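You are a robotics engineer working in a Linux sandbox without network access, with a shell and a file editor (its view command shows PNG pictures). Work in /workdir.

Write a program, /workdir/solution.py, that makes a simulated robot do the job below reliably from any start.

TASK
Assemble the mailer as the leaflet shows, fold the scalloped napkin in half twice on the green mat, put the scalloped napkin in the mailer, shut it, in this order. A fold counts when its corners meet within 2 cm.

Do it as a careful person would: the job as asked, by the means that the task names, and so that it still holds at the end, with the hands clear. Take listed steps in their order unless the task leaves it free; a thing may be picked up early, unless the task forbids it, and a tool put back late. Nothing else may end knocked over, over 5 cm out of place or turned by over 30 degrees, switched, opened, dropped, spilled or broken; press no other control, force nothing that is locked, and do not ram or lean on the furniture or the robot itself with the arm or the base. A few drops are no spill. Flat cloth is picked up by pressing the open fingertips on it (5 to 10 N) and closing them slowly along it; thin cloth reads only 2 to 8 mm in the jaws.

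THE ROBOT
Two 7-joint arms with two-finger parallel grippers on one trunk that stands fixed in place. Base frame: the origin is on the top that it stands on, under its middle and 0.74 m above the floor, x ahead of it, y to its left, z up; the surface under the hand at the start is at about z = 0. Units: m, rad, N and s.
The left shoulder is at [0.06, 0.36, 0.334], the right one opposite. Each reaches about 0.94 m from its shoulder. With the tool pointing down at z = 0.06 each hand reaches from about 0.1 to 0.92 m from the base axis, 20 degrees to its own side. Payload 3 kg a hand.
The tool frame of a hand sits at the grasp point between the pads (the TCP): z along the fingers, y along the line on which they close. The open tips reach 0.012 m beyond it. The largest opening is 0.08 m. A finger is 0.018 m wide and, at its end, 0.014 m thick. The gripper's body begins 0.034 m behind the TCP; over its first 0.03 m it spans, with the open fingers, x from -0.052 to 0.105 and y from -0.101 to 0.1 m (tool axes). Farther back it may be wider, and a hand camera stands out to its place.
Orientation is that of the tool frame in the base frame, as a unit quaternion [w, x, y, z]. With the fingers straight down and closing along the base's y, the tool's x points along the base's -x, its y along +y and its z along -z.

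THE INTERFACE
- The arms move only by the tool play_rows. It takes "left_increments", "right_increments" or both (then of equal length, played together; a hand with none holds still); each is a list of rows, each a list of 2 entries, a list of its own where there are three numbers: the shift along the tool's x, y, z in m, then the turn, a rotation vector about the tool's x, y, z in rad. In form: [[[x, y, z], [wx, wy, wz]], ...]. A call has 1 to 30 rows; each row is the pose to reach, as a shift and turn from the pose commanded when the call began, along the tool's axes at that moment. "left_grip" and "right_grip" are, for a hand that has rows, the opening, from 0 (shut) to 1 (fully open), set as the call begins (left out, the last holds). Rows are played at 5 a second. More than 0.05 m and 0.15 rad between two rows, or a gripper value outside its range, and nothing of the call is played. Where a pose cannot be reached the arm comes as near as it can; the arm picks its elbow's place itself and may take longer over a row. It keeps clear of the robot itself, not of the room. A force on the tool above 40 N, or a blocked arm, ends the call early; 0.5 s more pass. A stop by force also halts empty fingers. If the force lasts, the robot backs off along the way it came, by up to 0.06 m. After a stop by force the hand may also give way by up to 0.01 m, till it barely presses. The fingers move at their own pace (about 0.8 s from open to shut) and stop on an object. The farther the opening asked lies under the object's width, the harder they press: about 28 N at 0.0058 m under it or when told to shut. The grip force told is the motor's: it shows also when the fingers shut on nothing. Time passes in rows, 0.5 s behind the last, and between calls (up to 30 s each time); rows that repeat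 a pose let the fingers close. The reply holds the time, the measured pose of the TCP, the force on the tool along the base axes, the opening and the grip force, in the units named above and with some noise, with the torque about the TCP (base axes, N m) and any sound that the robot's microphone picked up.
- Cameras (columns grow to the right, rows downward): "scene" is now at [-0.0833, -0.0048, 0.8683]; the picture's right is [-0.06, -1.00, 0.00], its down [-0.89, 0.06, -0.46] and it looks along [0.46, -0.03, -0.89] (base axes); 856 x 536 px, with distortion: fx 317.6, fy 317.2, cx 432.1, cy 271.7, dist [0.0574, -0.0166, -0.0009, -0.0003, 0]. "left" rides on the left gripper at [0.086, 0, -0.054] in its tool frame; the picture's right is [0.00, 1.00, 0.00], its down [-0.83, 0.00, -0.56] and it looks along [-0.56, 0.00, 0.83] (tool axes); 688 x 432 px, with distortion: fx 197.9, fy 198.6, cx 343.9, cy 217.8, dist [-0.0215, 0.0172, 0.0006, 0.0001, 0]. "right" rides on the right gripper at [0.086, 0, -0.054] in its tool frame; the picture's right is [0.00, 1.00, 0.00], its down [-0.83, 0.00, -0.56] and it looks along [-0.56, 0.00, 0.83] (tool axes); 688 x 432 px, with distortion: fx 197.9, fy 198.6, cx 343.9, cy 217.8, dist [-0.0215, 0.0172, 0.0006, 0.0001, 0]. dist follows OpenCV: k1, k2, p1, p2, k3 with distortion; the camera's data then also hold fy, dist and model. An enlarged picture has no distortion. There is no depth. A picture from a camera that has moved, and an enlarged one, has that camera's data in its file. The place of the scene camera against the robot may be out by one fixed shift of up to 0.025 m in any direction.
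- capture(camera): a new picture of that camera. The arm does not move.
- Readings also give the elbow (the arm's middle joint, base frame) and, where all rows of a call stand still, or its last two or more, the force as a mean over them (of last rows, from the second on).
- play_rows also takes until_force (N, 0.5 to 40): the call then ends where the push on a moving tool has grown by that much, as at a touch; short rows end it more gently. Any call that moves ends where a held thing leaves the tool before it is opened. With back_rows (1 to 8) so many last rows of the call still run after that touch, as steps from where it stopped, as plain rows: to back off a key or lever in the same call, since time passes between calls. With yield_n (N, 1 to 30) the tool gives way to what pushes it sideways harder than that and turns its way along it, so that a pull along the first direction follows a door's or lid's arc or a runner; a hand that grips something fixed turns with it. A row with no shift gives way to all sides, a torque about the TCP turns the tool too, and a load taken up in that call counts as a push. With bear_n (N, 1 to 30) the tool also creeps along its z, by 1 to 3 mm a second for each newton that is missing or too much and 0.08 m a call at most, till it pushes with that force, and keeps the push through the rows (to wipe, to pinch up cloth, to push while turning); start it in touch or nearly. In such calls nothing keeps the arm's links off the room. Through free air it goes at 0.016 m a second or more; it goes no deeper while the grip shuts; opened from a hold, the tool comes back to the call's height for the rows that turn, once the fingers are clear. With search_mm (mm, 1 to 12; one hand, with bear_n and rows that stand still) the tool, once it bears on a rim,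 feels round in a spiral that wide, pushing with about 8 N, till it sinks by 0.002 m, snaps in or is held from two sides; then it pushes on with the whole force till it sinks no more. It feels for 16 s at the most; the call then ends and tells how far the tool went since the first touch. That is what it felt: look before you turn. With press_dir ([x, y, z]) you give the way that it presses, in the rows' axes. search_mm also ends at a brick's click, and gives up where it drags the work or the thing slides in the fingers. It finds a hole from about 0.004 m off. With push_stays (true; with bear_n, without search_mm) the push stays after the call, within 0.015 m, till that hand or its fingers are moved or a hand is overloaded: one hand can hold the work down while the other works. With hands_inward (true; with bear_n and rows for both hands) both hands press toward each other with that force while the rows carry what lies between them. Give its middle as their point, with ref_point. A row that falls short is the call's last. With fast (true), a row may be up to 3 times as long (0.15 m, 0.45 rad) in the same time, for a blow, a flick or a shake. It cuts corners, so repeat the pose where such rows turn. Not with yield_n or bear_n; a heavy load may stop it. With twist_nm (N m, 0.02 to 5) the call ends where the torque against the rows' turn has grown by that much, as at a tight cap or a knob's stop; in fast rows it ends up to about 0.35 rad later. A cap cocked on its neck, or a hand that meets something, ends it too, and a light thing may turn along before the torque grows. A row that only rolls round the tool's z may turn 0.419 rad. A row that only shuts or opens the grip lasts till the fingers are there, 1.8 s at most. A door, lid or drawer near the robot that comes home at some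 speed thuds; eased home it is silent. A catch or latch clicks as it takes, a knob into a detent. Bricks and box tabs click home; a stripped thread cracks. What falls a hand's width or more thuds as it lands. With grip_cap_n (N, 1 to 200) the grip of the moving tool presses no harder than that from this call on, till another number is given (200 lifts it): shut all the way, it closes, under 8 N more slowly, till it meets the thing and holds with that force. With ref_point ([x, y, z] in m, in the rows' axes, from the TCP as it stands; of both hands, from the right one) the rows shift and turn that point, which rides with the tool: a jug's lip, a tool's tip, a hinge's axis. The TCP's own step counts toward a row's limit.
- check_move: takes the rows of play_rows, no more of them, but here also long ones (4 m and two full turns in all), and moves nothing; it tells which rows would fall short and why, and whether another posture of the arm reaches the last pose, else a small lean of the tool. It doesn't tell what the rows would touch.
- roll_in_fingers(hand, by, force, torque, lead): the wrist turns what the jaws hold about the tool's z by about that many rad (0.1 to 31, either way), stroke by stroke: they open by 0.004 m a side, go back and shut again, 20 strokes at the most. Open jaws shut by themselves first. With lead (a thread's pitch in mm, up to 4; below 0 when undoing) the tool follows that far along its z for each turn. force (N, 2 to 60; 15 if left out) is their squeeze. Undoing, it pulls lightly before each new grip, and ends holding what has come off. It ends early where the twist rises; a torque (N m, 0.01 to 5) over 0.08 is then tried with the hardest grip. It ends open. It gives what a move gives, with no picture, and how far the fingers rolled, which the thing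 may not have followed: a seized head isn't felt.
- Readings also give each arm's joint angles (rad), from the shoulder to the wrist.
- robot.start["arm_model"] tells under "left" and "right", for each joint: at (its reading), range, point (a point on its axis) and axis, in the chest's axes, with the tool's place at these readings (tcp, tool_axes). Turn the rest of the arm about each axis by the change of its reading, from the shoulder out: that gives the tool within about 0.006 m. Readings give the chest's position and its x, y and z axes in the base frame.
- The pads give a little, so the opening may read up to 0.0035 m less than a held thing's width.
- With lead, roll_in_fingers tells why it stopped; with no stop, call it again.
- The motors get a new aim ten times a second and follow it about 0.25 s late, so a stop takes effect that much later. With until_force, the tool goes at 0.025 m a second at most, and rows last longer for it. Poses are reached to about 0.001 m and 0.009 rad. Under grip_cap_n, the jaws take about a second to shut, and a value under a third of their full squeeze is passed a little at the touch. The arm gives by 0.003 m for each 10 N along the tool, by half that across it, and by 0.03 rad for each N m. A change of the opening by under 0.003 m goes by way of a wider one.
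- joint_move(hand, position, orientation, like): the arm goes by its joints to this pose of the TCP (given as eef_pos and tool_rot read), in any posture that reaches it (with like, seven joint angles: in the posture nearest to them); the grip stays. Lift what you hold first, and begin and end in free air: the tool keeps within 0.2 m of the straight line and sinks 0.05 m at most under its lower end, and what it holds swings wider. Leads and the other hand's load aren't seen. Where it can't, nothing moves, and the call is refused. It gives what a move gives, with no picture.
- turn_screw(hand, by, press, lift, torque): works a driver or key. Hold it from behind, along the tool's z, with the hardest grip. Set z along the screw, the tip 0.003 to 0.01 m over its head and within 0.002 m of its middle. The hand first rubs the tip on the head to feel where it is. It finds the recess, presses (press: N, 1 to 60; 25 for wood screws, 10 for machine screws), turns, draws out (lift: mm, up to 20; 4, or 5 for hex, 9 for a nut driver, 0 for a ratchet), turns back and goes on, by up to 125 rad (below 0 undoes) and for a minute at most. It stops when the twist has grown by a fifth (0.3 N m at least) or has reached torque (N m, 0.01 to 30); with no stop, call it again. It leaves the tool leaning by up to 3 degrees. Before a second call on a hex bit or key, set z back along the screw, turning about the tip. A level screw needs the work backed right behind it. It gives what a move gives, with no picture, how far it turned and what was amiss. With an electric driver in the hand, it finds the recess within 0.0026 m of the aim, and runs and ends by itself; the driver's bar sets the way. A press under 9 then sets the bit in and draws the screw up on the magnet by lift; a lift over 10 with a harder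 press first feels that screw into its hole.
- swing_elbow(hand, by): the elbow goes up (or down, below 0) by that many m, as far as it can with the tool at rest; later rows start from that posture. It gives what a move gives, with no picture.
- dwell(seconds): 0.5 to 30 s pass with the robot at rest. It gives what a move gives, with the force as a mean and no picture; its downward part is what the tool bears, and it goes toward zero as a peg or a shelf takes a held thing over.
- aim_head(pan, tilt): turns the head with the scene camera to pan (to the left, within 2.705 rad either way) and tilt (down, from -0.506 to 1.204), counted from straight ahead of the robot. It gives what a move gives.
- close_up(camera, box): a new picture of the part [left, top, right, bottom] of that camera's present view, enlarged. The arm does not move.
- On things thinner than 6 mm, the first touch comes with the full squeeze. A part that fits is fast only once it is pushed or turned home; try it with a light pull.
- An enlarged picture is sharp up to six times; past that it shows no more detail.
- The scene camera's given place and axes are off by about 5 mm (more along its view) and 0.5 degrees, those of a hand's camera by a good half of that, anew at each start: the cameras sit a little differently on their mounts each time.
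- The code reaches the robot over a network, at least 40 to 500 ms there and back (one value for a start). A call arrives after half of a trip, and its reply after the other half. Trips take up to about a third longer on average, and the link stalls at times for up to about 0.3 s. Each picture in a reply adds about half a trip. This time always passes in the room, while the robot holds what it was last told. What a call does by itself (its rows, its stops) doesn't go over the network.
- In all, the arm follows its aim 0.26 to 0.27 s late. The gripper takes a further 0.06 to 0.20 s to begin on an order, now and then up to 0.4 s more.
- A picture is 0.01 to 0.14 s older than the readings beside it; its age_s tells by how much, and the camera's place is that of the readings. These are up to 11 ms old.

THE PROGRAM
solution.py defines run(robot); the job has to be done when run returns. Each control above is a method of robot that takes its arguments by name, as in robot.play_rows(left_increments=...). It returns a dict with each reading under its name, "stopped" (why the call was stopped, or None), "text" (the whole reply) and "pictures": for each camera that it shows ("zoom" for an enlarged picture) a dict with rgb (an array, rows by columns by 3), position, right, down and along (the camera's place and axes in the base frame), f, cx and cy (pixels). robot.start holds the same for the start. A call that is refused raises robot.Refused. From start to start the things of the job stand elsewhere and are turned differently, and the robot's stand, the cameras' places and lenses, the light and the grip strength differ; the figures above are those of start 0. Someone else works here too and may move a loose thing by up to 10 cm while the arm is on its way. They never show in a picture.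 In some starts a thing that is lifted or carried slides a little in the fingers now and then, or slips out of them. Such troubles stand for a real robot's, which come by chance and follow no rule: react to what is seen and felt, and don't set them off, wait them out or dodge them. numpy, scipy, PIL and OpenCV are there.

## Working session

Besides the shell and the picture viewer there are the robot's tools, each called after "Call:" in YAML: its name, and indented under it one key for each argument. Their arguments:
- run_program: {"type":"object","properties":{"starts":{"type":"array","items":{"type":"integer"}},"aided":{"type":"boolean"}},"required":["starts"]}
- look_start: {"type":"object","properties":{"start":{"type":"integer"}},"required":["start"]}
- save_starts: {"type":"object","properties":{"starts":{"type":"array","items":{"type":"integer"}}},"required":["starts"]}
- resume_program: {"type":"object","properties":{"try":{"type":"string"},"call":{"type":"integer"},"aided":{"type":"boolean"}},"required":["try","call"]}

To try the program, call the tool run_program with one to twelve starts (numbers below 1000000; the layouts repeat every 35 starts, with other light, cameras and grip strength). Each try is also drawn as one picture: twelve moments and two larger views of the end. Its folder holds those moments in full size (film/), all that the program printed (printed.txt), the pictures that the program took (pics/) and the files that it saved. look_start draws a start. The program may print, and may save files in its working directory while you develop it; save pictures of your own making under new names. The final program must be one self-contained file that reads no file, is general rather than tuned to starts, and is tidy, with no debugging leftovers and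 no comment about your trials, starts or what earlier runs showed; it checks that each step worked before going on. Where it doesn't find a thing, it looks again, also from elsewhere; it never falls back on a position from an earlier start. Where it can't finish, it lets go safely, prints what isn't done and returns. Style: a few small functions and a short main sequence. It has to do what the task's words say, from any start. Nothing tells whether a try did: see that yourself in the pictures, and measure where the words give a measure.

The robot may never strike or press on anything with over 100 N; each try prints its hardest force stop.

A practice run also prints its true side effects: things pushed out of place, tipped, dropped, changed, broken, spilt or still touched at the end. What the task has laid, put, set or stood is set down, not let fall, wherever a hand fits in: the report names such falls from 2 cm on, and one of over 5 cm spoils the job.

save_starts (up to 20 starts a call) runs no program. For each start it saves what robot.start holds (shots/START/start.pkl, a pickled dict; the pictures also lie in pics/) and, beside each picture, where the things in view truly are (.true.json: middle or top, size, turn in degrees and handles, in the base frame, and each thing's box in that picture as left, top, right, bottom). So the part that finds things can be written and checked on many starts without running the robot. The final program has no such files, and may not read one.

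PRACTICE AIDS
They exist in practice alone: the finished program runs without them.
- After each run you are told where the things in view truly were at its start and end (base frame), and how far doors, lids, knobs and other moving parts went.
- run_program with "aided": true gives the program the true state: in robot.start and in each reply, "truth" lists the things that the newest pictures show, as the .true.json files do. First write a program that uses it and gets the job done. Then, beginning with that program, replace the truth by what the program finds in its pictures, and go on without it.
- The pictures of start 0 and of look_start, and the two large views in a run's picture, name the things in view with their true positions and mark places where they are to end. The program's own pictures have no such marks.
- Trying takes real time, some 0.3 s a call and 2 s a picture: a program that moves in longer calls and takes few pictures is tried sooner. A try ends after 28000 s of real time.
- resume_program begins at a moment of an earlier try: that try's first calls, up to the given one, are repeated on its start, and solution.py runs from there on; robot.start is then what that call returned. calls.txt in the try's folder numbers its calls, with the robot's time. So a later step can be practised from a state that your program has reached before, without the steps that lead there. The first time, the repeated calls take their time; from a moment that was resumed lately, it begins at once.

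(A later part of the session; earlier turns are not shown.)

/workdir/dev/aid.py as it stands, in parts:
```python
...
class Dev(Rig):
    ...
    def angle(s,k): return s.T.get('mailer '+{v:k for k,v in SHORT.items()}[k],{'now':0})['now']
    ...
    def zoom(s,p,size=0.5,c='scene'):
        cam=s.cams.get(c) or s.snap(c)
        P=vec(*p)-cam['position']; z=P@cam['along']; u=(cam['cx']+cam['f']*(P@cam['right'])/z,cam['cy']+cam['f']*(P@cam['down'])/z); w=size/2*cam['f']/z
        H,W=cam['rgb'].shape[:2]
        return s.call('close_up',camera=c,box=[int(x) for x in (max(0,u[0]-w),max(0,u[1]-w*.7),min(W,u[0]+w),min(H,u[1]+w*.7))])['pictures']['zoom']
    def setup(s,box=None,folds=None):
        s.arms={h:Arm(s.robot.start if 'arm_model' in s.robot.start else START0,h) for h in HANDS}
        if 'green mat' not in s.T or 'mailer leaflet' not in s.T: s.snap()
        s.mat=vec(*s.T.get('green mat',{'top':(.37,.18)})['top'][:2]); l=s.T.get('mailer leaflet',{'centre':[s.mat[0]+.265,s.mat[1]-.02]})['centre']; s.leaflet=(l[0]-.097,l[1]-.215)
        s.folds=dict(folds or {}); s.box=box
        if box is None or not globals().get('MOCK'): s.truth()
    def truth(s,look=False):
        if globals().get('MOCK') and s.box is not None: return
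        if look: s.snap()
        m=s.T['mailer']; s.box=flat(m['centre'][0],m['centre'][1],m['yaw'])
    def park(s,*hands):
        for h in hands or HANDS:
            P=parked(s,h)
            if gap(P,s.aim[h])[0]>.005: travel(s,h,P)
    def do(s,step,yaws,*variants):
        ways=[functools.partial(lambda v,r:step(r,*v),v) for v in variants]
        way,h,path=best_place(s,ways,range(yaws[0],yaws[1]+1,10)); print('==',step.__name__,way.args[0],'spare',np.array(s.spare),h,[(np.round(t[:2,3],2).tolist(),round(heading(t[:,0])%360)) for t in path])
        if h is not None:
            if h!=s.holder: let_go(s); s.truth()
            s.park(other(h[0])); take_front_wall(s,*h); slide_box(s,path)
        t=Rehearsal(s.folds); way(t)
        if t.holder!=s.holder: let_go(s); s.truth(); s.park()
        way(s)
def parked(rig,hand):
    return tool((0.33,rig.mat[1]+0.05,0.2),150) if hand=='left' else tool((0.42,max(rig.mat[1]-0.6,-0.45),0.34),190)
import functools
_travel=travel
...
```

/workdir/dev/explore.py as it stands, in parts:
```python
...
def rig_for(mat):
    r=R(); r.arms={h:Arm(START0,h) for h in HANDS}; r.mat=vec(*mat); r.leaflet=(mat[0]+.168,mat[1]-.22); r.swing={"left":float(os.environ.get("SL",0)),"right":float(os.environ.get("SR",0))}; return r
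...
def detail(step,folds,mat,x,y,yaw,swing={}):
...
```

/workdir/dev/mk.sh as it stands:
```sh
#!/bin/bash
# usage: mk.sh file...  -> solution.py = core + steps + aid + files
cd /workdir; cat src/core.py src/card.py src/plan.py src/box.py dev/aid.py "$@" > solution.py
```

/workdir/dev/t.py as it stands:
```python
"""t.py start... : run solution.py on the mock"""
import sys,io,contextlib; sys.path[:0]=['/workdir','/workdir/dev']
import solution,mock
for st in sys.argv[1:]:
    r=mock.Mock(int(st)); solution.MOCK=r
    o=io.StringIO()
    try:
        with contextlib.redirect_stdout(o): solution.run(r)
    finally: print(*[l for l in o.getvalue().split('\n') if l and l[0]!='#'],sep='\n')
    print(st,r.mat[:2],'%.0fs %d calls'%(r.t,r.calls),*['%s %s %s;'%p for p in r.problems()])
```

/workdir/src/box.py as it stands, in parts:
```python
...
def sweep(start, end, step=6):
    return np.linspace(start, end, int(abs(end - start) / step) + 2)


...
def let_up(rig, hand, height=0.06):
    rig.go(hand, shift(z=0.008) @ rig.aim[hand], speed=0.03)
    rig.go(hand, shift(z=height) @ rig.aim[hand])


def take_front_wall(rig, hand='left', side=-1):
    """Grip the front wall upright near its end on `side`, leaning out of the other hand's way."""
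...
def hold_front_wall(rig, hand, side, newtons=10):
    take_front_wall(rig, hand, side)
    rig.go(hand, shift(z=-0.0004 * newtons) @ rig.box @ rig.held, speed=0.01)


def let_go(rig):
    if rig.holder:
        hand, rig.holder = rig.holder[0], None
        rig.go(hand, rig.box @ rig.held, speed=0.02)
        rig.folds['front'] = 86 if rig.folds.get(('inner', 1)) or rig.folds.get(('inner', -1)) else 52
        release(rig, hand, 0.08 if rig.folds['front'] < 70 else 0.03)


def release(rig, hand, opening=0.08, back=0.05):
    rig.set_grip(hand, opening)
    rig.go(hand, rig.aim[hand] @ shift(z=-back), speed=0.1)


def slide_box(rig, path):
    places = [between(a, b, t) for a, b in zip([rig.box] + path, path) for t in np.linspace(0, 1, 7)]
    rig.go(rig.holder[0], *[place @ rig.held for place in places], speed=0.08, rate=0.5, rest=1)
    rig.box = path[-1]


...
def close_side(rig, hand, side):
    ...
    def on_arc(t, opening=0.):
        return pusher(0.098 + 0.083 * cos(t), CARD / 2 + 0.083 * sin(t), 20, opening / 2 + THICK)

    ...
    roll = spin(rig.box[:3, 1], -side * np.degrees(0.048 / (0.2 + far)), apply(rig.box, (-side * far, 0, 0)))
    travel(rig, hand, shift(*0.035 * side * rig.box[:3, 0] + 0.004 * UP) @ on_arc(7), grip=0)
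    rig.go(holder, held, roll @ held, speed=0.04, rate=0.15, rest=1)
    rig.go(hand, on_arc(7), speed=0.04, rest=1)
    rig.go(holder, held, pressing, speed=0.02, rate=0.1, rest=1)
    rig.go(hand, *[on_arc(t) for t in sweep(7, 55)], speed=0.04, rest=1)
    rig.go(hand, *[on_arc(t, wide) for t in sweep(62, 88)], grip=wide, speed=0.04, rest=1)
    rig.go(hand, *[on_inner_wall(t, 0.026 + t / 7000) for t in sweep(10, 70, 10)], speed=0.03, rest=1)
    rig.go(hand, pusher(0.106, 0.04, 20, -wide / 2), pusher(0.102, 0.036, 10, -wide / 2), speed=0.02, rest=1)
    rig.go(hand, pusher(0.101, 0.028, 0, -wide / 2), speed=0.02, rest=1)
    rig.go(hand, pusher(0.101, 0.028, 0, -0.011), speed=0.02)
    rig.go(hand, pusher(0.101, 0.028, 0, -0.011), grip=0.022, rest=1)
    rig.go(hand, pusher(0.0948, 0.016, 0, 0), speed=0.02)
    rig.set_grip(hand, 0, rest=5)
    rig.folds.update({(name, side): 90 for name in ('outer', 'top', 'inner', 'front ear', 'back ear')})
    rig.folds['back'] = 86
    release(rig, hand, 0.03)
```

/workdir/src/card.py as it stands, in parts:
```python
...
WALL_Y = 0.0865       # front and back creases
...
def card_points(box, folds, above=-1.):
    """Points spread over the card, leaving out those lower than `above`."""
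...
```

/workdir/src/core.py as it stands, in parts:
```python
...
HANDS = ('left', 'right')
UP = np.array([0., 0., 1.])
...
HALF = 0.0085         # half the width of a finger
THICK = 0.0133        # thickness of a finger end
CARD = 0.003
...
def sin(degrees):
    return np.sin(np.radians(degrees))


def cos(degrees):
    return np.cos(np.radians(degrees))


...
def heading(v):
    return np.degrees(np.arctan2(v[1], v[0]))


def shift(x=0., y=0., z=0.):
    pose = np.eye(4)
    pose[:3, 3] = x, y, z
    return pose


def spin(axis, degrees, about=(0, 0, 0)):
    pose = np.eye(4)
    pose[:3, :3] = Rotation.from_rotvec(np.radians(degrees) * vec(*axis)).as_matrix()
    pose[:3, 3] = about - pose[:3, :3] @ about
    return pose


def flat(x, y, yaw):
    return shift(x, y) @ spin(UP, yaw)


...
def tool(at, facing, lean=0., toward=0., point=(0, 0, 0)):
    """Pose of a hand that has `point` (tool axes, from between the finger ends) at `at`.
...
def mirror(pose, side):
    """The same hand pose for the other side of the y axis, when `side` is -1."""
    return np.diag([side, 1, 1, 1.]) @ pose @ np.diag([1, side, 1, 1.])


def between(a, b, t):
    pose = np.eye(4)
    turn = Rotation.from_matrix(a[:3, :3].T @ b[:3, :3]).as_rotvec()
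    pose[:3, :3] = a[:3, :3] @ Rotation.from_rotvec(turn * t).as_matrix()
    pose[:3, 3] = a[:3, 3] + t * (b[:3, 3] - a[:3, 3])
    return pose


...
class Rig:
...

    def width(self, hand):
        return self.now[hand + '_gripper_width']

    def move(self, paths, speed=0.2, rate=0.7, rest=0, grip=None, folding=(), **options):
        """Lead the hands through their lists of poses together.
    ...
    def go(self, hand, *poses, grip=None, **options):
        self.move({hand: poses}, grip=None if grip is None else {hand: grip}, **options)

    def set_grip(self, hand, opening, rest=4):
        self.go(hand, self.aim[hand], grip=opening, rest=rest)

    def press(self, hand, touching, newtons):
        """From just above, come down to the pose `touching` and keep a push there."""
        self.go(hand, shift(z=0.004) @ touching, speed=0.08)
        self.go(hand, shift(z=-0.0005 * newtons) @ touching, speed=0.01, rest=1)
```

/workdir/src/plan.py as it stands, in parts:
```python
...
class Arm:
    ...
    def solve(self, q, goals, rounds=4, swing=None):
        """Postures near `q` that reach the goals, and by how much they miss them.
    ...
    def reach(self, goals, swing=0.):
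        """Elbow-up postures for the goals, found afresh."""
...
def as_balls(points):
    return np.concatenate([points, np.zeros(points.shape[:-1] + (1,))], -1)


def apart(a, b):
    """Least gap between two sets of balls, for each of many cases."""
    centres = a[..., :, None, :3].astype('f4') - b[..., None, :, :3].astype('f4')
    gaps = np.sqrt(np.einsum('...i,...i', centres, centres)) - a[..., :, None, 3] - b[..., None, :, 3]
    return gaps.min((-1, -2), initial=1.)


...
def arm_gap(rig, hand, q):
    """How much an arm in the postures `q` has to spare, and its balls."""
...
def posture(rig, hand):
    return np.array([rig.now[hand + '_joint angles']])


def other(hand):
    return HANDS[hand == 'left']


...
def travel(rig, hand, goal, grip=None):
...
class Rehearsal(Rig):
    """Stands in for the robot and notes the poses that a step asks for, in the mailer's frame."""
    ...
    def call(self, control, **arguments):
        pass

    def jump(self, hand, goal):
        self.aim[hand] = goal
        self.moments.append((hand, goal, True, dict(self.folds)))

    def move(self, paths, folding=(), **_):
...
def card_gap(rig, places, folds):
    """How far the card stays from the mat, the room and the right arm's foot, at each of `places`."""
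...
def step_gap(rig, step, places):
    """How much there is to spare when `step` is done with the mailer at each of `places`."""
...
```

```bash
cd /workdir
python - <<'E'
s=open('src/box.py').read()
a=s.index("    rig.go(hand, pusher(0.106, 0.04, 20")
s=s[:a]+'''    rig.go(hand, pusher(0.106, 0.04, 20, -wide / 2), pusher(0.102, 0.036, 10, -wide / 2), pusher(0.083, 0.033, 0, 0),
           speed=0.02)
    for z in (0.033, 0.018, 0.013, 0.02, 0.016):
        rig.go(hand, pusher(0.088, z, 0, 0), pusher(0.0935, z, 0, 0), grip=0.027, speed=0.025)
        rig.set_grip(hand, 0, rest=3)
        closed = rig.width(hand) < 0.0115
        rig.set_grip(hand, 0.027, rest=1)
        if closed:
            break
    press_side(rig, hand, side)


def press_side(rig, hand, side):
    def pusher(x, z):
        return rig.box @ mirror(tool((x, -0.046, z), -90), side)
    rig.go(hand, pusher(0.0948, 0.06), pusher(0.115, 0.06), speed=0.08)
    rig.press(hand, pusher(0.115, 0.0513), 16)
    rig.go(hand, pusher(0.115, 0.075), speed=0.05)
    rig.folds.update({(name, side): 90 for name in ('outer', 'top', 'inner', 'front ear', 'back ear')})
    rig.folds['back'] = 86


# ---------------------------------------------------------------- the lid
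# Lid frame: origin on its hinge, z along it, y out of its top; its tilt is 0 upright and 90 shut.

LID = 0.1697
ACROSS = (1, 0, 0)


def lid_frame(tilt):
    return shift(0, 0.089, 0.0495) @ spin(ACROSS, tilt)


def lid_tilt(rig):
    return rig.folds['back'] + rig.folds['lid'] - 90


def fold_wing(rig, hand, side, angle=105):
    def gripping(t, back=0.):
        pose = spin(UP, -t, (0.087, 0, 0)) @ tool((0.102, 0, 0.12), 0, 55, 0) @ shift(z=-back)
        return rig.box @ lid_frame(lid_tilt(rig)) @ mirror(pose, side)
    hold_front_wall(rig, other(hand), -side)
    travel(rig, hand, gripping(0, 0.045), grip=0.05)
    rig.go(hand, gripping(0), speed=0.08)
    rig.set_grip(hand, 0)
    rig.go(hand, *[gripping(t) for t in sweep(0, angle, 8)], rest=1, folding={('wing', side): angle})
    rig.call('dwell', seconds=3)
    rig.go(hand, *[gripping(t) for t in sweep(angle, 60, 8)], folding={('wing', side): 60})
    release(rig, hand, 0.03, 0.045)


def fold_tuck(rig, hand, side, angle=100):
    def gripping(t, back=0.):
        pose = spin(ACROSS, t, (0, 0, LID)) @ tool((0.03, 0, LID + 0.012), 0) @ shift(z=-back)
        return rig.box @ lid_frame(np.interp(t, (0, 60, angle), (start, start - 3, -12))) @ mirror(pose, side)
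    start = lid_tilt(rig)
    hold_front_wall(rig, other(hand), -side)
    travel(rig, hand, gripping(0, 0.045), grip=0.06)
    rig.go(hand, gripping(0), speed=0.08)
    rig.set_grip(hand, 0)
    rig.go(hand, *[gripping(t) for t in sweep(0, angle, 8)], rest=1, folding={'tuck': angle})
    rig.call('dwell', seconds=3)
    rig.go(hand, *[gripping(t) for t in sweep(angle, 58, 8)], folding={'tuck': 58})
    release(rig, hand, 0.03, 0.045)


def lower_lid(rig, end=68):
    """Clamp the wings in with both hands and bring the lid down till the side walls hold them."""
    def clamps(tilt, out=0., sink=0.):
        pose = (shift(0.085 + out, -0.011, 0.12 - sink) @ spin(UP, -6) @ spin(ACROSS, -30)
                @ tool((0, 0, 0), 0, 50, 0, (-HALF, 0, 0)))
        return {hand: rig.box @ lid_frame(tilt) @ mirror(pose, side) for hand, side in zip(HANDS, (-1, 1))}

    def both(stages, **options):
        rig.move({hand: [stage[hand] for stage in stages] for hand in HANDS}, **options)
    let_go(rig)
    start = lid_tilt(rig)
    for hand in HANDS:
        travel(rig, hand, clamps(start, 0.04)[hand], grip=0)
    both([clamps(start, 0.02), clamps(start)], speed=0.02, rest=1, folding={('wing', 1): 90, ('wing', -1): 90})
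    both([clamps(t, 0, np.interp(t, (start, start + 5, 45), (0, 0.002, 0.001))) for t in sweep(start, end, 4)],
         speed=0.05, rest=1, folding={'lid': end + 4})
    both([clamps(end, 0.015), clamps(end, 0.04)], speed=0.04)


def tuck_in(rig, hand, stop_lean=15):
    """With the other hand as a stop behind the mailer, curl the tuck in behind the front wall and press the lid shut."""
    def curling(tilt, out=0.):
        pose = spin(ACROSS, -90) @ tool((0, -0.166 - out, -0.02), 0, 32, -90, (0, 0.02, 0))
        return rig.box @ lid_frame(tilt) @ mirror(pose, side)

    def on_lid(z):
        return rig.box @ mirror(tool((0, -0.07, z), 0, 0, 0, (0, -0.0266, 0)), side)
    side = 1 if hand == 'right' else -1
    stop = rig.box @ tool((0, 0.092, 0.03), 90, stop_lean, 90, (-HALF, 0, 0))
    travel(rig, other(hand), shift(*0.012 * rig.box[:3, 1]) @ stop, grip=0.08)
    rig.go(other(hand), stop, speed=0.03)
    travel(rig, hand, shift(z=0.015) @ curling(68, 0.03), grip=0.04)
    rig.go(hand, curling(68, 0.03), curling(68), speed=0.03, rest=1, folding={'tuck': 102})
    rig.go(hand, *[curling(t) for t in sweep(68, 80, 3)], speed=0.02, rest=1, folding={'lid': 84})
    rig.go(hand, curling(80, 0.015), on_lid(0.11), speed=0.05)
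    rig.go(hand, on_lid(0.06), speed=0.04)
    rig.press(hand, on_lid(0.0511), 8)
    rig.call('dwell', seconds=4)
    let_up(rig, hand)
    rig.go(other(hand), shift(*0.015 * rig.box[:3, 1]) @ stop, speed=0.05)
    rig.folds.update(lid=90, tuck=90)
'''
s=s.replace("        return pusher(0.098 + 0.083 * cos(t), CARD / 2 + 0.083 * sin(t), 20, opening / 2 + THICK)","        r = np.interp(t, (7, 40), (0.087, 0.083))\n        return pusher(0.098 + r * cos(t), CARD / 2 + r * sin(t), 20, opening / 2 + THICK)")
open('src/box.py','w').write(s)
s=open('src/plan.py').read()
s=s.replace('''    def jump(self''','''    def width(self, hand):
        return 0.

    def jump(self''')
open('src/plan.py','w').write(s)
E
dev/mk.sh dev/f4.py; cat >> dev/explore.py <<'E'
DONE={'front':88,'back':86,'lid':8}; DONE.update({(n,s):90 for n in('outer','top','inner','front ear','back ear') for s in(1,-1)})
def best(step,F,mat,sw={},end=.25,yaws=range(180,331,15),top=1):
    r=rig_for(mat); r.folds=F; r.swing.update(sw); r.leaflet=(mat[0]+.168,mat[1]-end)
    places=np.array([flat(x,mat[1]-y,yaw) for x in np.arange(.3,.6,.035) for y in np.arange(.28,.6,.04) for yaw in yaws])
    places=places[card_gap(r,places,F)>.01]; sp=step_gap(r,step,places)
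    return ' '.join('%3.0f(%.2f,%.2f,%d)'%(1000*sp[i],places[i][0,3],places[i][1,3]-mat[1],round(heading(places[i][:,0]))%360) for i in np.argsort(-sp)[:top])
MATS=((.32,.03),(.32,.13),(.37,.03),(.37,.28))
E
cat > /tmp/x.py <<'E'
import sys; sys.path[:0]=['/workdir/dev','/workdir']
from explore import *
W=dict(DONE); W.update({('wing',1):60,('wing',-1):60}); T=dict(W,tuck=58); L=dict(T,lid=72); L.update({('wing',1):90,('wing',-1):90})
for n,st,F in (('rwing',lambda r:fold_wing(r,'right',1),DONE),('lwing',lambda r:fold_wing(r,'left',-1),DONE),('tuckL',lambda r:fold_tuck(r,'left',-1),W),('tuckR',lambda r:fold_tuck(r,'right',1),W),('lower',lower_lid,T),('inL',lambda r:tuck_in(r,'left'),L),('inR',lambda r:tuck_in(r,'right'),L)):
    print(n,*[best(st,F,m) for m in MATS])
E
time python /tmp/x.py
```

```text
rwing  44(0.40,-0.36,285)  42(0.37,-0.32,300)  79(0.40,-0.36,285)  48(0.33,-0.44,315)
lwing  15(0.40,-0.52,255)   5(0.51,-0.56,270)  17(0.44,-0.52,255)  24(0.30,-0.28,195)
tuckL -26(0.33,-0.28,255) -23(0.30,-0.32,270) -26(0.33,-0.28,255)  35(0.37,-0.28,255)
tuckR   2(0.44,-0.28,240)  19(0.44,-0.32,255)  14(0.51,-0.36,240)  44(0.30,-0.32,285)
lower -16(0.30,-0.44,270) -17(0.44,-0.28,270) -10(0.40,-0.40,255)  -7(0.44,-0.28,270)
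inL  42(0.33,-0.36,180)  42(0.33,-0.44,180)  42(0.33,-0.36,180)  53(0.40,-0.28,180)
inR   8(0.30,-0.52,330)  50(0.44,-0.52,330)  20(0.40,-0.44,330)  60(0.51,-0.52,330)
real	0m23.959s
user	0m22.819s
sys	0m1.102s
```

```bash
cd /workdir; cat > /tmp/x.py <<'E'
import sys; sys.path[:0]=['/workdir/dev','/workdir']
from explore import *
W=dict(DONE); W.update({('wing',1):60,('wing',-1):60}); T=dict(W,tuck=58); L=dict(T,lid=72); L.update({('wing',1):90,('wing',-1):90})
detail(lambda r:fold_wing(r,'left',-1),DONE,(.32,.13),.44,-.44,270);print()
detail(lambda r:fold_tuck(r,'left',-1),W,(.32,.13),.42,-.36,270);print()
detail(lambda r:fold_tuck(r,'right',1),W,(.32,.03),.44,-.32,255);print()
detail(lower_lid,T,(.32,.13),.42,-.36,270)
E
time python /tmp/x.py
```

```text
0 r tip[ 66 -86  65] miss 0 j4 0.09 lid body 69 room cam 184
1 r tip[ 66 -86  18] miss 0 j4 0.19 lid body 72 room cam 184
2 l tip[-139   79  195] miss 0 j6 1.00 lid body 57 room body -2 arms body/bulge 134
3 l tip[-102   81  169] miss 0 j6 0.94 lid body 12 room cam 11 arms body/bulge 102
4 l tip[-101   75  169] miss 0 j5 0.40 lid body 13 room body 15 arms body/bulge 66
5 l tip[-98  70 168] miss 3 j5 0.02 lid body 14 room body 39 arms body/bulge 31
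6 l tip[-93  67 168] miss 0 j5 0.20 lid body 13 room body 77 arms bulge/bulge -7
7 l tip[-87  66 168] miss 96 j5 0.02 lid body -2 room body 110 arms fore/fore -63
8 l tip[-93  67 168] miss 0 j5 0.27 lid body 13 room body 77 arms bulge/bulge -9
9 l tip[-113   34  192] miss 0 j5 0.36 lid body 57 room body 98 arms body/bulge 13

0 r tip[ 66 -86  65] miss 0 j4 0.05 lid body 36 room body 224
1 r tip[ 66 -86  18] miss 0 j4 0.18 lid body 45 room body 216
2 l tip[-30  73 276] miss 0 j2 1.22 lid body 64 room body 110 arms body/bulge -5
3 l tip[-30  76 231] miss 0 j2 1.17 lid body 19 room body 100 arms body/bulge -12
4 l tip[-30  75 230] miss 0 j2 1.26 lid body 19 room fing 124 arms body/bulge -41
5 l tip[-30  75 227] miss 0 j6 1.19 lid body 16 room fing 131 arms wrist/bulge -40
6 l tip[-30  84 224] miss 0 j2 1.13 lid body 6 room fing 134 arms wrist/bulge -50
7 l tip[-30 112 216] miss 0 j2 0.92 lid body -17 room cam 106 arms wrist/j6 -39
8 l tip[-30  86 223] miss 0 j2 1.11 lid body 3 room fing 133 arms wrist/bulge -51
9 l tip[-30  37 248] miss 0 j4 1.11 lid body 58 room fing 168 arms body/bulge -48

0 l tip[-66 -86  65] miss 0 j6 0.98 lid body 36 room body 65
1 l tip[-66 -86  18] miss 0 j6 0.91 lid body 45 room body 48
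2 r tip[ 30  73 276] miss 0 j4 0.51 lid body 64 room body 98 arms wrist/body 101
3 r tip[ 30  76 231] miss 0 j4 0.47 lid body 19 room body 95 arms wrist/body 89
4 r tip[ 30  75 230] miss 0 j4 0.22 lid body 19 room body 129 arms wrist/body 71
5 r tip[ 30  75 227] miss 2 j4 0.09 lid body 17 room body 158 arms wrist/body 59
6 r tip[ 30  84 224] miss 107 j6 0.02 lid body -5 room body 175 arms bulge/bulge 12
7 r tip[ 30 112 216] miss 104 j2 0.02 lid body -21 room body 145 arms bulge/fore -7
8 r tip[ 30  86 223] miss 118 j6 0.02 lid body -7 room body 178 arms bulge/bulge 9
9 r tip[ 30  37 248] miss 56 j4 0.02 lid body 50 room fing 144 arms wrist/body 30

0 l tip[-130   66  163] miss 0 j4 0.95 lid body 51 room body -17
1 r tip[130  66 163] miss 0 j4 0.74 lid body 51 room wrist 64 arms fing/fing 249
2 l tip[-90  59 159] miss 0 j4 1.01 lid body 23 room body -17 arms fing/fing 209
3 l tip[-90  25 144] miss 0 j4 0.92 lid body 24 room body 22 arms fing/fing 216
4 l tip[-90  -2 119] miss 0 j5 0.37 lid body 25 room body 59 arms fing/fing 221
5 l tip[-90 -20  85] miss 13 j5 0.02 lid body 24 room body 88 arms fing/fing 226
6 r tip[ 90  59 159] miss 0 j4 0.64 lid body 23 room wrist 104 arms fing/fing 186
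7 r tip[ 90  25 144] miss 0 j4 0.42 lid body 24 room wrist 104 arms fing/fing 179
8 r tip[ 90  -2 119] miss 0 j4 0.27 lid body 25 room wrist 104 arms fing/fing 176
9 r tip[ 90 -20  85] miss 8 j7 0.02 lid body 24 room wrist 104 arms fing/fing 169
10 l tip[-130  -23   79] miss 20 j5 0.02 lid body 63 room cam 88 arms fing/fing 210
11 r tip[130 -23  79] miss 30 j7 0.02 lid body 61 room wrist 64 arms fing/fing 248
real	0m1.046s
user	0m1.013s
sys	0m0.086s
```

```bash
cd /workdir; python - <<'E'
s=open('src/box.py').read()
s=s.replace("def fold_wing(rig, hand, side, angle=105):","def fold_wing(rig, hand, side, lean=45, facing=0, angle=105):")
s=s.replace("tool((0.102, 0, 0.12), 0, 55, 0)","tool((0.104, 0, 0.132), facing, lean, 0)")
s=s.replace('''        pose = spin(ACROSS, t, (0, 0, LID)) @ tool((0.03, 0, LID + 0.012), 0) @ shift(z=-back)
        return rig.box @ lid_frame(np.interp(t, (0, 60, angle), (start, start - 3, -12))) @ mirror(pose, side)
    start = lid_tilt(rig)
    hold_front_wall(rig, other(hand), -side)
''','''        pose = spin(ACROSS, t, (0, 0, LID)) @ tool((0, 0, LID + 0.008), 0, lean, 0) @ shift(z=-back)
        return rig.box @ lid_frame(start) @ shift(z=-0.002 * min(1, t / 15)) @ mirror(pose, side)
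    start = lid_tilt(rig)
    let_go(rig)
''').replace("def fold_tuck(rig, hand, side, angle=100):","def fold_tuck(rig, hand, side, lean=0, angle=100):")
s=s.replace("def lower_lid(rig, end=68):","def lower_lid(rig, pitch=45, lean=45, end=68):").replace("spin(ACROSS, -30)","spin(ACROSS, -pitch)").replace("tool((0, 0, 0), 0, 50, 0, (-HALF","tool((0, 0, 0), 0, lean, 0, (-HALF")
open('src/box.py','w').write(s)
E
dev/mk.sh dev/f4.py; cat > /tmp/x.py <<'E'
import sys; sys.path[:0]=['/workdir/dev','/workdir']
from explore import *
W=dict(DONE); W.update({('wing',1):60,('wing',-1):60}); T=dict(W,tuck=58); L=dict(T,lid=72); L.update({('wing',1):90,('wing',-1):90})
A=range(0,360,20)
def show(f,F,vs,yaws=A):
    for v in vs: print(f.__name__,v,*[best(lambda r:f(r,*v),F,m,yaws=yaws) for m in MATS],flush=True)
if sys.argv[1]=='a':
    show(fold_wing,DONE,[('left',-1,l) for l in(35,45)]+[('right',-1,45),('left',1,45),('right',1,45),('right',1,35)])
    show(lower_lid,T,[(45,45),(45,35),(55,45),(35,35)],range(225,316,15))
else:
    show(fold_tuck,W,[(h,s,l) for h in HANDS for s in(1,-1) for l in(0,30)])
E
python /tmp/x.py a > /tmp/a.txt & python /tmp/x.py b; wait; cat /tmp/a.txt
```

```text
fold_tuck ('left', 1, 0)  64(0.33,-0.36,160)  82(0.37,-0.48,120)  77(0.33,-0.32,160) 129(0.37,-0.44,180)
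fold_tuck ('left', 1, 30)  74(0.37,-0.40,120)  95(0.33,-0.52,80)  94(0.33,-0.36,100) 114(0.40,-0.56,100)
fold_tuck ('left', -1, 0)  46(0.30,-0.36,100)  63(0.33,-0.28,0)  55(0.30,-0.32,100) 110(0.33,-0.36,260)
fold_tuck ('left', -1, 30)  46(0.47,-0.40,320)  57(0.51,-0.48,320)  52(0.51,-0.44,300) 102(0.33,-0.36,320)
fold_tuck ('right', 1, 0) 113(0.47,-0.52,200) 113(0.47,-0.52,200) 127(0.51,-0.52,200)  85(0.44,-0.40,260)
fold_tuck ('right', 1, 30)  69(0.51,-0.56,140)  68(0.51,-0.56,120)  93(0.54,-0.52,160)  79(0.37,-0.48,100)
fold_tuck ('right', -1, 0) 114(0.44,-0.44,0) 115(0.44,-0.44,0) 129(0.47,-0.48,320)  81(0.51,-0.44,20)
fold_tuck ('right', -1, 30)  83(0.37,-0.48,100)  94(0.33,-0.52,180) 112(0.37,-0.36,200) 117(0.40,-0.40,220)
fold_wing ('left', -1, 35)  11(0.44,-0.48,260)  20(0.30,-0.28,180)  13(0.47,-0.44,260)  34(0.33,-0.32,220)
fold_wing ('left', -1, 45)  12(0.44,-0.52,260)  21(0.30,-0.28,180)  12(0.44,-0.48,260)  25(0.33,-0.28,180)
fold_wing ('right', -1, 45)  61(0.33,-0.36,120)  63(0.30,-0.32,140)  73(0.37,-0.36,120)  77(0.33,-0.36,160)
fold_wing ('left', 1, 45)   6(0.37,-0.32,100)   6(0.37,-0.48,80)   6(0.37,-0.32,100)  38(0.37,-0.32,40)
fold_wing ('right', 1, 45)  58(0.40,-0.40,280)  61(0.37,-0.36,300)  76(0.40,-0.36,280)  48(0.37,-0.44,300)
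fold_wing ('right', 1, 35)  61(0.40,-0.40,280)  69(0.37,-0.36,300)  71(0.40,-0.36,280)  66(0.40,-0.40,300)
lower_lid (45, 45)   4(0.37,-0.28,270)   4(0.37,-0.32,270)  18(0.40,-0.40,270)  42(0.37,-0.28,270)
lower_lid (45, 35)  17(0.37,-0.40,285)   9(0.37,-0.44,270)  27(0.37,-0.32,270)  38(0.37,-0.28,270)
lower_lid (55, 45)  32(0.30,-0.40,270)  27(0.33,-0.40,270)  44(0.37,-0.36,270)  44(0.37,-0.28,270)
lower_lid (35, 35)   2(0.33,-0.44,270)  -2(0.37,-0.44,285)   6(0.44,-0.40,285)  -2(0.33,-0.32,240)
```

```bash
cd /workdir; cat > /tmp/x.py <<'E'
import sys; sys.path[:0]=['/workdir/dev','/workdir']
from explore import *
W=dict(DONE); W.update({('wing',1):60,('wing',-1):60}); T=dict(W,tuck=58); L=dict(T,lid=72); L.update({('wing',1):90,('wing',-1):90})
detail(lambda r:fold_wing(r,'left',-1,35),DONE,(.32,.03),.42,-.44,265);print()
for h in HANDS: detail(lambda r:tuck_in(r,h),L,(.32,.03),.37,-.38,270);print()
detail(lambda r:lower_lid(r,55,45),T,(.32,.03),.37,-.38,270)
for sl in (0,.08,-.08):
  for sr in (0,.08,.15): print(sl,sr,*[best(lambda r:fold_wing(r,'left',-1,38),DONE,m,{'left':sl,'right':sr},yaws=range(230,331,20)) for m in MATS])
E
time python /tmp/x.py
```

```text
0 r tip[ 66 -86  65] miss 0 j4 0.09 lid body 69 room cam 192
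1 r tip[ 66 -86  18] miss 0 j4 0.17 lid bulge 71 room cam 192
2 l tip[-130   77  218] miss 0 j6 1.07 lid body 60 room body 40 arms body/bulge 104
3 l tip[-104   80  181] miss 0 j2 0.96 lid body 21 room cam 35 arms body/bulge 78
4 l tip[-103   73  181] miss 0 j6 0.81 lid body 21 room body 43 arms body/bulge 45
5 l tip[-99  68 180] miss 0 j6 0.76 lid body 21 room body 55 arms body/bulge 14
6 l tip[-94  64 180] miss 0 j2 0.71 lid body 20 room body 82 arms body/bulge -2
7 l tip[-87  63 180] miss 0 j2 0.52 lid body 17 room body 112 arms body/bulge -9
8 l tip[-94  64 180] miss 0 j2 0.70 lid body 20 room body 82 arms body/bulge -2
9 l tip[-108   40  215] miss 0 j6 0.88 lid body 58 room body 101 arms body/bulge 4

0 r tip[  0 112  28] miss 0 j7 0.52 lid body 39 room body 69
1 l tip[  0 -81 123] miss 0 j2 0.91 lid body 59 room body 237 arms bulge/col -1
2 l tip[  0 -55  91] miss 0 j2 0.84 lid body 34 room body 212 arms wrist/fore 7
3 l tip[  0 -97 110] miss 0 j2 0.88 lid body 79 room body 231 arms wrist/fore -14
4 l tip[  0 -97  60] miss 0 j2 0.80 lid body 31 room body 217 arms bulge/col 6
5 l tip[  0 -97 115] miss 0 j2 0.89 lid body 84 room body 233 arms wrist/fore -16

0 l tip[  0 112  28] miss 54 j2 0.43 lid body 25 room body 42
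1 r tip[  0 -81 123] miss 214 j4 0.02 lid body 98 room cam 156 arms body/body 164
2 r tip[  0 -55  91] miss 72 j4 0.02 lid body 36 room elbow 169 arms body/fing 27
3 r tip[  0 -97 110] miss 113 j4 0.02 lid body 103 room elbow 79 arms bulge/wrist 64
4 r tip[  0 -97  60] miss 78 j4 0.02 lid body 32 room elbow 91 arms body/body 16
5 r tip[  0 -97 115] miss 106 j4 0.02 lid body 94 room elbow 82 arms body/body 62

0 l tip[-130   64  165] miss 0 j2 1.09 lid body 58 room wrist -1
1 r tip[130  64 165] miss 0 j4 1.01 lid body 58 room wrist 52 arms fing/fing 251
2 l tip[-90  57 161] miss 0 j2 1.04 lid body 24 room body 16 arms fing/fing 211
3 l tip[-90  23 145] miss 0 j2 1.13 lid body 23 room body 50 arms body/col 213
4 l tip[-90  -5 119] miss 0 j6 0.85 lid body 22 room body 80 arms body/col 165
5 l tip[-90 -22  85] miss 0 j5 0.34 lid body 22 room body 104 arms body/col 134
6 r tip[ 90  57 161] miss 0 j4 0.87 lid body 24 room wrist 92 arms body/col 134
7 r tip[ 90  23 145] miss 0 j4 0.62 lid body 23 room wrist 92 arms body/col 134
8 r tip[ 90  -5 119] miss 0 j4 0.42 lid body 22 room wrist 92 arms body/col 134
9 r tip[ 90 -22  85] miss 0 j4 0.30 lid body 22 room wrist 92 arms body/col 134
10 l tip[-130  -25   78] miss 0 j5 0.22 lid body 60 room body 109 arms body/col 153
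11 r tip[130 -25  78] miss 0 j4 0.37 lid body 60 room wrist 52 arms body/col 153
0 0   4(0.40,-0.48,250)  10(0.47,-0.52,270)   7(0.44,-0.44,250)  27(0.54,-0.56,270)
0 0.08   3(0.40,-0.48,250)  12(0.51,-0.56,270)   7(0.47,-0.44,270)  18(0.47,-0.28,330)
0 0.15   4(0.44,-0.48,270)  16(0.54,-0.52,290)  12(0.47,-0.48,270)  20(0.47,-0.28,330)
0.08 0   4(0.40,-0.48,250)  10(0.47,-0.52,270)   7(0.44,-0.44,250)  27(0.54,-0.56,270)
0.08 0.08   3(0.40,-0.48,250)  12(0.51,-0.56,270)   7(0.47,-0.44,270)  18(0.47,-0.28,330)
0.08 0.15   4(0.44,-0.48,270)  21(0.54,-0.52,290)  12(0.47,-0.48,270)  20(0.47,-0.28,330)
-0.08 0  11(0.44,-0.48,250)  10(0.51,-0.52,270)  11(0.44,-0.48,250)  25(0.54,-0.56,270)
-0.08 0.08  11(0.44,-0.48,250)  12(0.51,-0.56,270)  11(0.44,-0.48,250)  18(0.47,-0.28,330)
-0.08 0.15  11(0.44,-0.48,250)  12(0.47,-0.56,270)  12(0.47,-0.48,270)  20(0.47,-0.28,330)
real	0m22.977s
user	0m21.540s
sys	0m1.431s
```

```bash
cd /workdir; python - <<'E'
s=open('src/box.py').read()
s=s.replace("def tuck_in(rig, hand, stop_lean=15):","def tuck_in(rig, hand, stop_lean=15, toward=90, side=-1):").replace("    side = 1 if hand == 'right' else -1\n","")
s=s.replace("tool((0, 0.092, 0.03), 90, stop_lean, 90, (-HALF, 0, 0))","tool((0, 0.092, 0.03), 90, stop_lean, toward, (-HALF, 0, 0))")
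s=s.replace("def lower_lid(rig, pitch=45, lean=45, end=68):","def lower_lid(rig, pitch=55, lean=45, end=68):")
open('src/box.py','w').write(s)
E
dev/mk.sh dev/f4.py; cat > /tmp/x.py <<'E'
import sys; sys.path[:0]=['/workdir/dev','/workdir']
from explore import *
W=dict(DONE); W.update({('wing',1):60,('wing',-1):60}); T=dict(W,tuck=58); L=dict(T,lid=72); L.update({('wing',1):90,('wing',-1):90})
for mat in MATS:
    r=rig_for(mat); r.leaflet=(mat[0]+.168,mat[1]-.25)
    places=np.array([flat(x,mat[1]-y,yaw) for x in np.arange(.3,.56,.035) for y in np.arange(.28,.6,.04) for yaw in range(210,286,15)])
    r.folds=T; places=places[card_gap(r,places,T)>.01]
    lv=[(55,45),(55,35),(65,45)]; A=np.array([step_gap(r,lambda q:lower_lid(q,*v),places) for v in lv])
    r.folds=L; tv=[('left',15,90,-1),('left',25,90,-1),('left',25,60,-1),('left',15,90,1),('left',25,60,1)]; B=np.array([step_gap(r,lambda q:tuck_in(q,*v),places) for v in tv])
    S=np.minimum(A.max(0),B.max(0))
    for i in np.argsort(-S)[:3]: print(mat,'(%.2f,%.2f,%d)'%(places[i][0,3],places[i][1,3]-mat[1],round(heading(places[i][:,0]))%360),np.round(1000*A[:,i]),np.round(1000*B[:,i]))
E
time python /tmp/x.py
```

```text
(0.32, 0.03) (0.33,-0.32,270) [31.  7.  3.] [10. 17. 18. 10. 23.]
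(0.32, 0.03) (0.33,-0.28,270) [ 17. -12.   3.] [14.  3. 23. 14. 23.]
(0.32, 0.03) (0.33,-0.36,270) [31. 21.  3.] [7. 7. 7. 8. 8.]
(0.32, 0.13) (0.33,-0.40,270) [27. -2.  3.] [12. 28. 28. 12. 34.]
(0.32, 0.13) (0.33,-0.44,270) [ -8.  18. -10.] [ 9. 11. 11.  9. 14.]
(0.32, 0.13) (0.33,-0.36,270) [  8. -22.   3.] [16. 32. 45. 16. 45.]
(0.37, 0.03) (0.33,-0.28,270) [ 17. -12.  36.] [14. 18. 32. 14. 32.]
(0.37, 0.03) (0.37,-0.28,270) [44. 28. 17.] [ 6. 14. 30.  6. 30.]
(0.37, 0.03) (0.37,-0.32,270) [44. 33. 17.] [ 2. 17. 24.  2. 24.]
(0.37, 0.28) (0.37,-0.32,270) [44. 33. 17.] [-5. 27. 39. -5. 25.]
(0.37, 0.28) (0.37,-0.36,270) [33. 31. 17.] [-7. 27. 39. -7. 39.]
(0.37, 0.28) (0.33,-0.28,270) [29. 44. 42.] [ 6. 18. 32.  6.  7.]
real	0m12.906s
user	0m12.736s
sys	0m0.305s
```

```bash
cd /workdir; cat >> src/box.py <<'E'


def shut_lid(rig, pitch, side):
    lower_lid(rig, pitch)
    tuck_in(rig, 'left', 25, 60, side)
E
python - <<'E'
s=open('dev/aid.py').read()
s=s.replace("    def truth(s,look=False):","""    def holding(s,hand,side):
        s.holder=hand,side; s.held=mirror(tool((0.066,-WALL_Y,0.018),0,15,0),side)
        if not globals().get('MOCK'): b=s.pose(hand)@np.linalg.inv(s.held); print('grip box',b[:3,3],heading(b[:,0])%360)
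    def need(s,**k):
        if globals().get('MOCK'): return
        s.zoom(s.box[:3,3]+UP*.08,.5); s.show('check')
        for n,(a,b) in k.items():
            if not a<=s.angle(n)<=b: raise SystemExit('%s=%s'%(n,s.angle(n)))
    def truth(s,look=False):""")
s=s.replace("        way(s)\n","        way(s)\n        if not globals().get('MOCK') and s.folds.get(('inner',1)): s.folds.update(back=s.angle('B'),lid=s.angle('lid'))\n")
open('dev/aid.py','w').write(s)
E
cat > dev/f5.py <<'E'
def run(robot):
    F={'front':88,'back':85,'lid':8,('front ear',1):80,('back ear',1):75}
    r=Dev(robot); r.setup(flat(.554,-.294,280),F); r.holding('right',1)
    if globals().get('MOCK'): travel(r,'right',r.box@r.held); travel(r,'left',r.box@tool((-.095,-.046,.07),-90))
    press_side(r,'left',-1); r.need(lt=(70,100))
    r.do(close_side,(230,310),('right',1)); r.need(rt=(70,100),ri=(80,110))
    r.do(fold_wing,(240,320),('right',1,45),('right',1,38)); r.need(rw=(45,100))
    r.do(fold_wing,(110,200),('right',-1,45),('right',-1,38)); r.need(lw=(45,100))
    r.do(fold_tuck,(110,280),('right',1),('right',-1),('left',1)); r.need(tk=(45,100))
    r.do(shut_lid,(260,280),(55,1),(55,-1),(65,1))
    r.park(); r.need()
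E
dev/mk.sh dev/f5.py; python dev/t.py 12; tail -3 runs/042_start12/calls.txt
```

```text
== close_side ('right', 1) spare [-0.0357  0.036 ] ('right', 1) [([0.55, -0.2], 280)]
== fold_wing ('right', 1, 38) spare [-0.0054  0.04  ] ('left', -1) [([0.49, -0.26], 280)]
== fold_wing ('right', -1, 45) spare [-0.092  0.04 ] ('left', -1) [([0.4, -0.23], 150)]
== fold_tuck ('left', 1) spare [0.0834] None []
     route spare left -0.026 [ 0.3637 -0.2929  0.284 ]
== shut_lid (65, 1) spare [-0.5357  0.04  ] ('left', -1) [([0.34, -0.11], 280)]
12 [0.37 0.18] 303s 139 calls travel:9 arms wrist/bulge -0.036; travel:10 arms wrist/bulge -0.036; press_side:3 arms wrist/bulge 0.015; travel:10 l joint4 0.048; travel:7 l joint4 0.048; close_side:26 arms body/body 0.017; fold_wing:8 r joint5 0.02; fold_wing:8 r joint7 0.041; fold_tuck:7 arms wrist/bulge -0.03; fold_tuck:8 arms wrist/bulge -0.011; fold_tuck:9 arms wrist/bulge -0.011; tuck_in:14 arms wrist/bulge 0.02; let_up:2 arms wrist/bulge 0.019;
194 469.0 s play_rows
195 470.9 s play_rows
196 471.4 s close_up
```

```bash
cd /workdir; cat >> src/plan.py <<'E'


def swept(rig, step):
    """The hand that begins `step`, and the room that it and the card take up till the other hand joins in."""
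    trial = Rehearsal(rig.folds)
    step(trial)
    first, balls = trial.moments[0][0], []
    arm = rig.arms[first]
    for hand, pose, afresh, folds in trial.moments:
        if hand != first:
            break
        goal = (rig.box @ pose)[None]
        q = arm.solve(arm.reach(goal, rig.swing[hand]) if afresh else q, goal, 5)[0]
        balls += [arm.balls(q)[0, 8:], as_balls(card_points(rig.box, folds, 0.06))]
        if afresh:
            balls.append(arm.balls(arm.solve(q, shift(z=0.1) @ goal, 5)[0])[0, 8:])
    return first, np.concatenate(balls)


def stand_clear(rig, hand, balls):
    """Take a hand to a resting place, unless it is well away from `balls` already."""
    arm, y = rig.arms[hand], rig.mat[1]
    if apart(arm.balls(posture(rig, hand))[0, 8:], balls) > 0.05:
        return
    if hand == 'left':
        rests = [tool((x, y + by, z), 150) for x, by, z in ((.33, -.03, .2), (.33, .1, .2), (.38, .28, .3))]
    else:
        rests = [tool((x, max(y - by, -0.62), z), 190) for z in (.3, .42, .54) for by in (.55, .66) for x in (.42, .52, .33)]
    room, arms = arm_gap(rig, hand, arm.reach(np.array(rests), rig.swing[hand]))
    travel(rig, hand, rests[np.argmax(np.min([room + 0.025, apart(arms[:, 8:], balls), 0.065 + 0 * room], 0))])
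E
python - <<'E'
s=open('dev/aid.py').read()
a=s.index("        if h is not None:"); b=s.index("        way(s)\n")
s=s[:a]+'''        if h is not None:
            if h!=s.holder: let_go(s); s.truth()
            def sliding(t): take_front_wall(t,*h); slide_box(t,[np.linalg.inv(s.box)@p for p in path])
            balls=[swept(s,sliding)[1]]+[as_balls(card_points(between(a,b,t),s.folds,.06)) for a,b in zip([s.box]+path,path) for t in(.33,.67,1)]
            stand_clear(s,other(h[0]),np.concatenate(balls)); take_front_wall(s,*h); slide_box(s,path)
        t=Rehearsal(s.folds); way(t)
        if t.holder!=s.holder or not t.holder:
            let_go(s); s.truth(); first,balls=swept(s,way); stand_clear(s,other(first),balls)
'''+s[b:]
open('dev/aid.py','w').write(s)
E
dev/mk.sh dev/f5.py; python dev/t.py 12
```

```text
== close_side ('right', 1) spare [-0.0357  0.036 ] ('right', 1) [([0.55, -0.2], 280)]
== fold_wing ('right', 1, 38) spare [-0.0054  0.04  ] ('left', -1) [([0.49, -0.26], 280)]
== fold_wing ('right', -1, 45) spare [-0.092  0.04 ] ('left', -1) [([0.4, -0.23], 150)]
== fold_tuck ('left', 1) spare [0.0834] None []
== shut_lid (65, 1) spare [-0.5357  0.04  ] ('left', -1) [([0.34, -0.11], 280)]
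12 [0.37 0.18] 288s 132 calls travel:9 arms body/bulge 0.015; travel:10 arms wrist/bulge 0.015; press_side:3 arms wrist/bulge 0.015; travel:10 l joint4 0.048; close_side:26 arms body/body 0.017; fold_wing:8 r joint5 0.02; fold_wing:8 r joint7 0.041; tuck_in:14 arms wrist/bulge 0.02; let_up:2 arms wrist/bulge 0.019;
```

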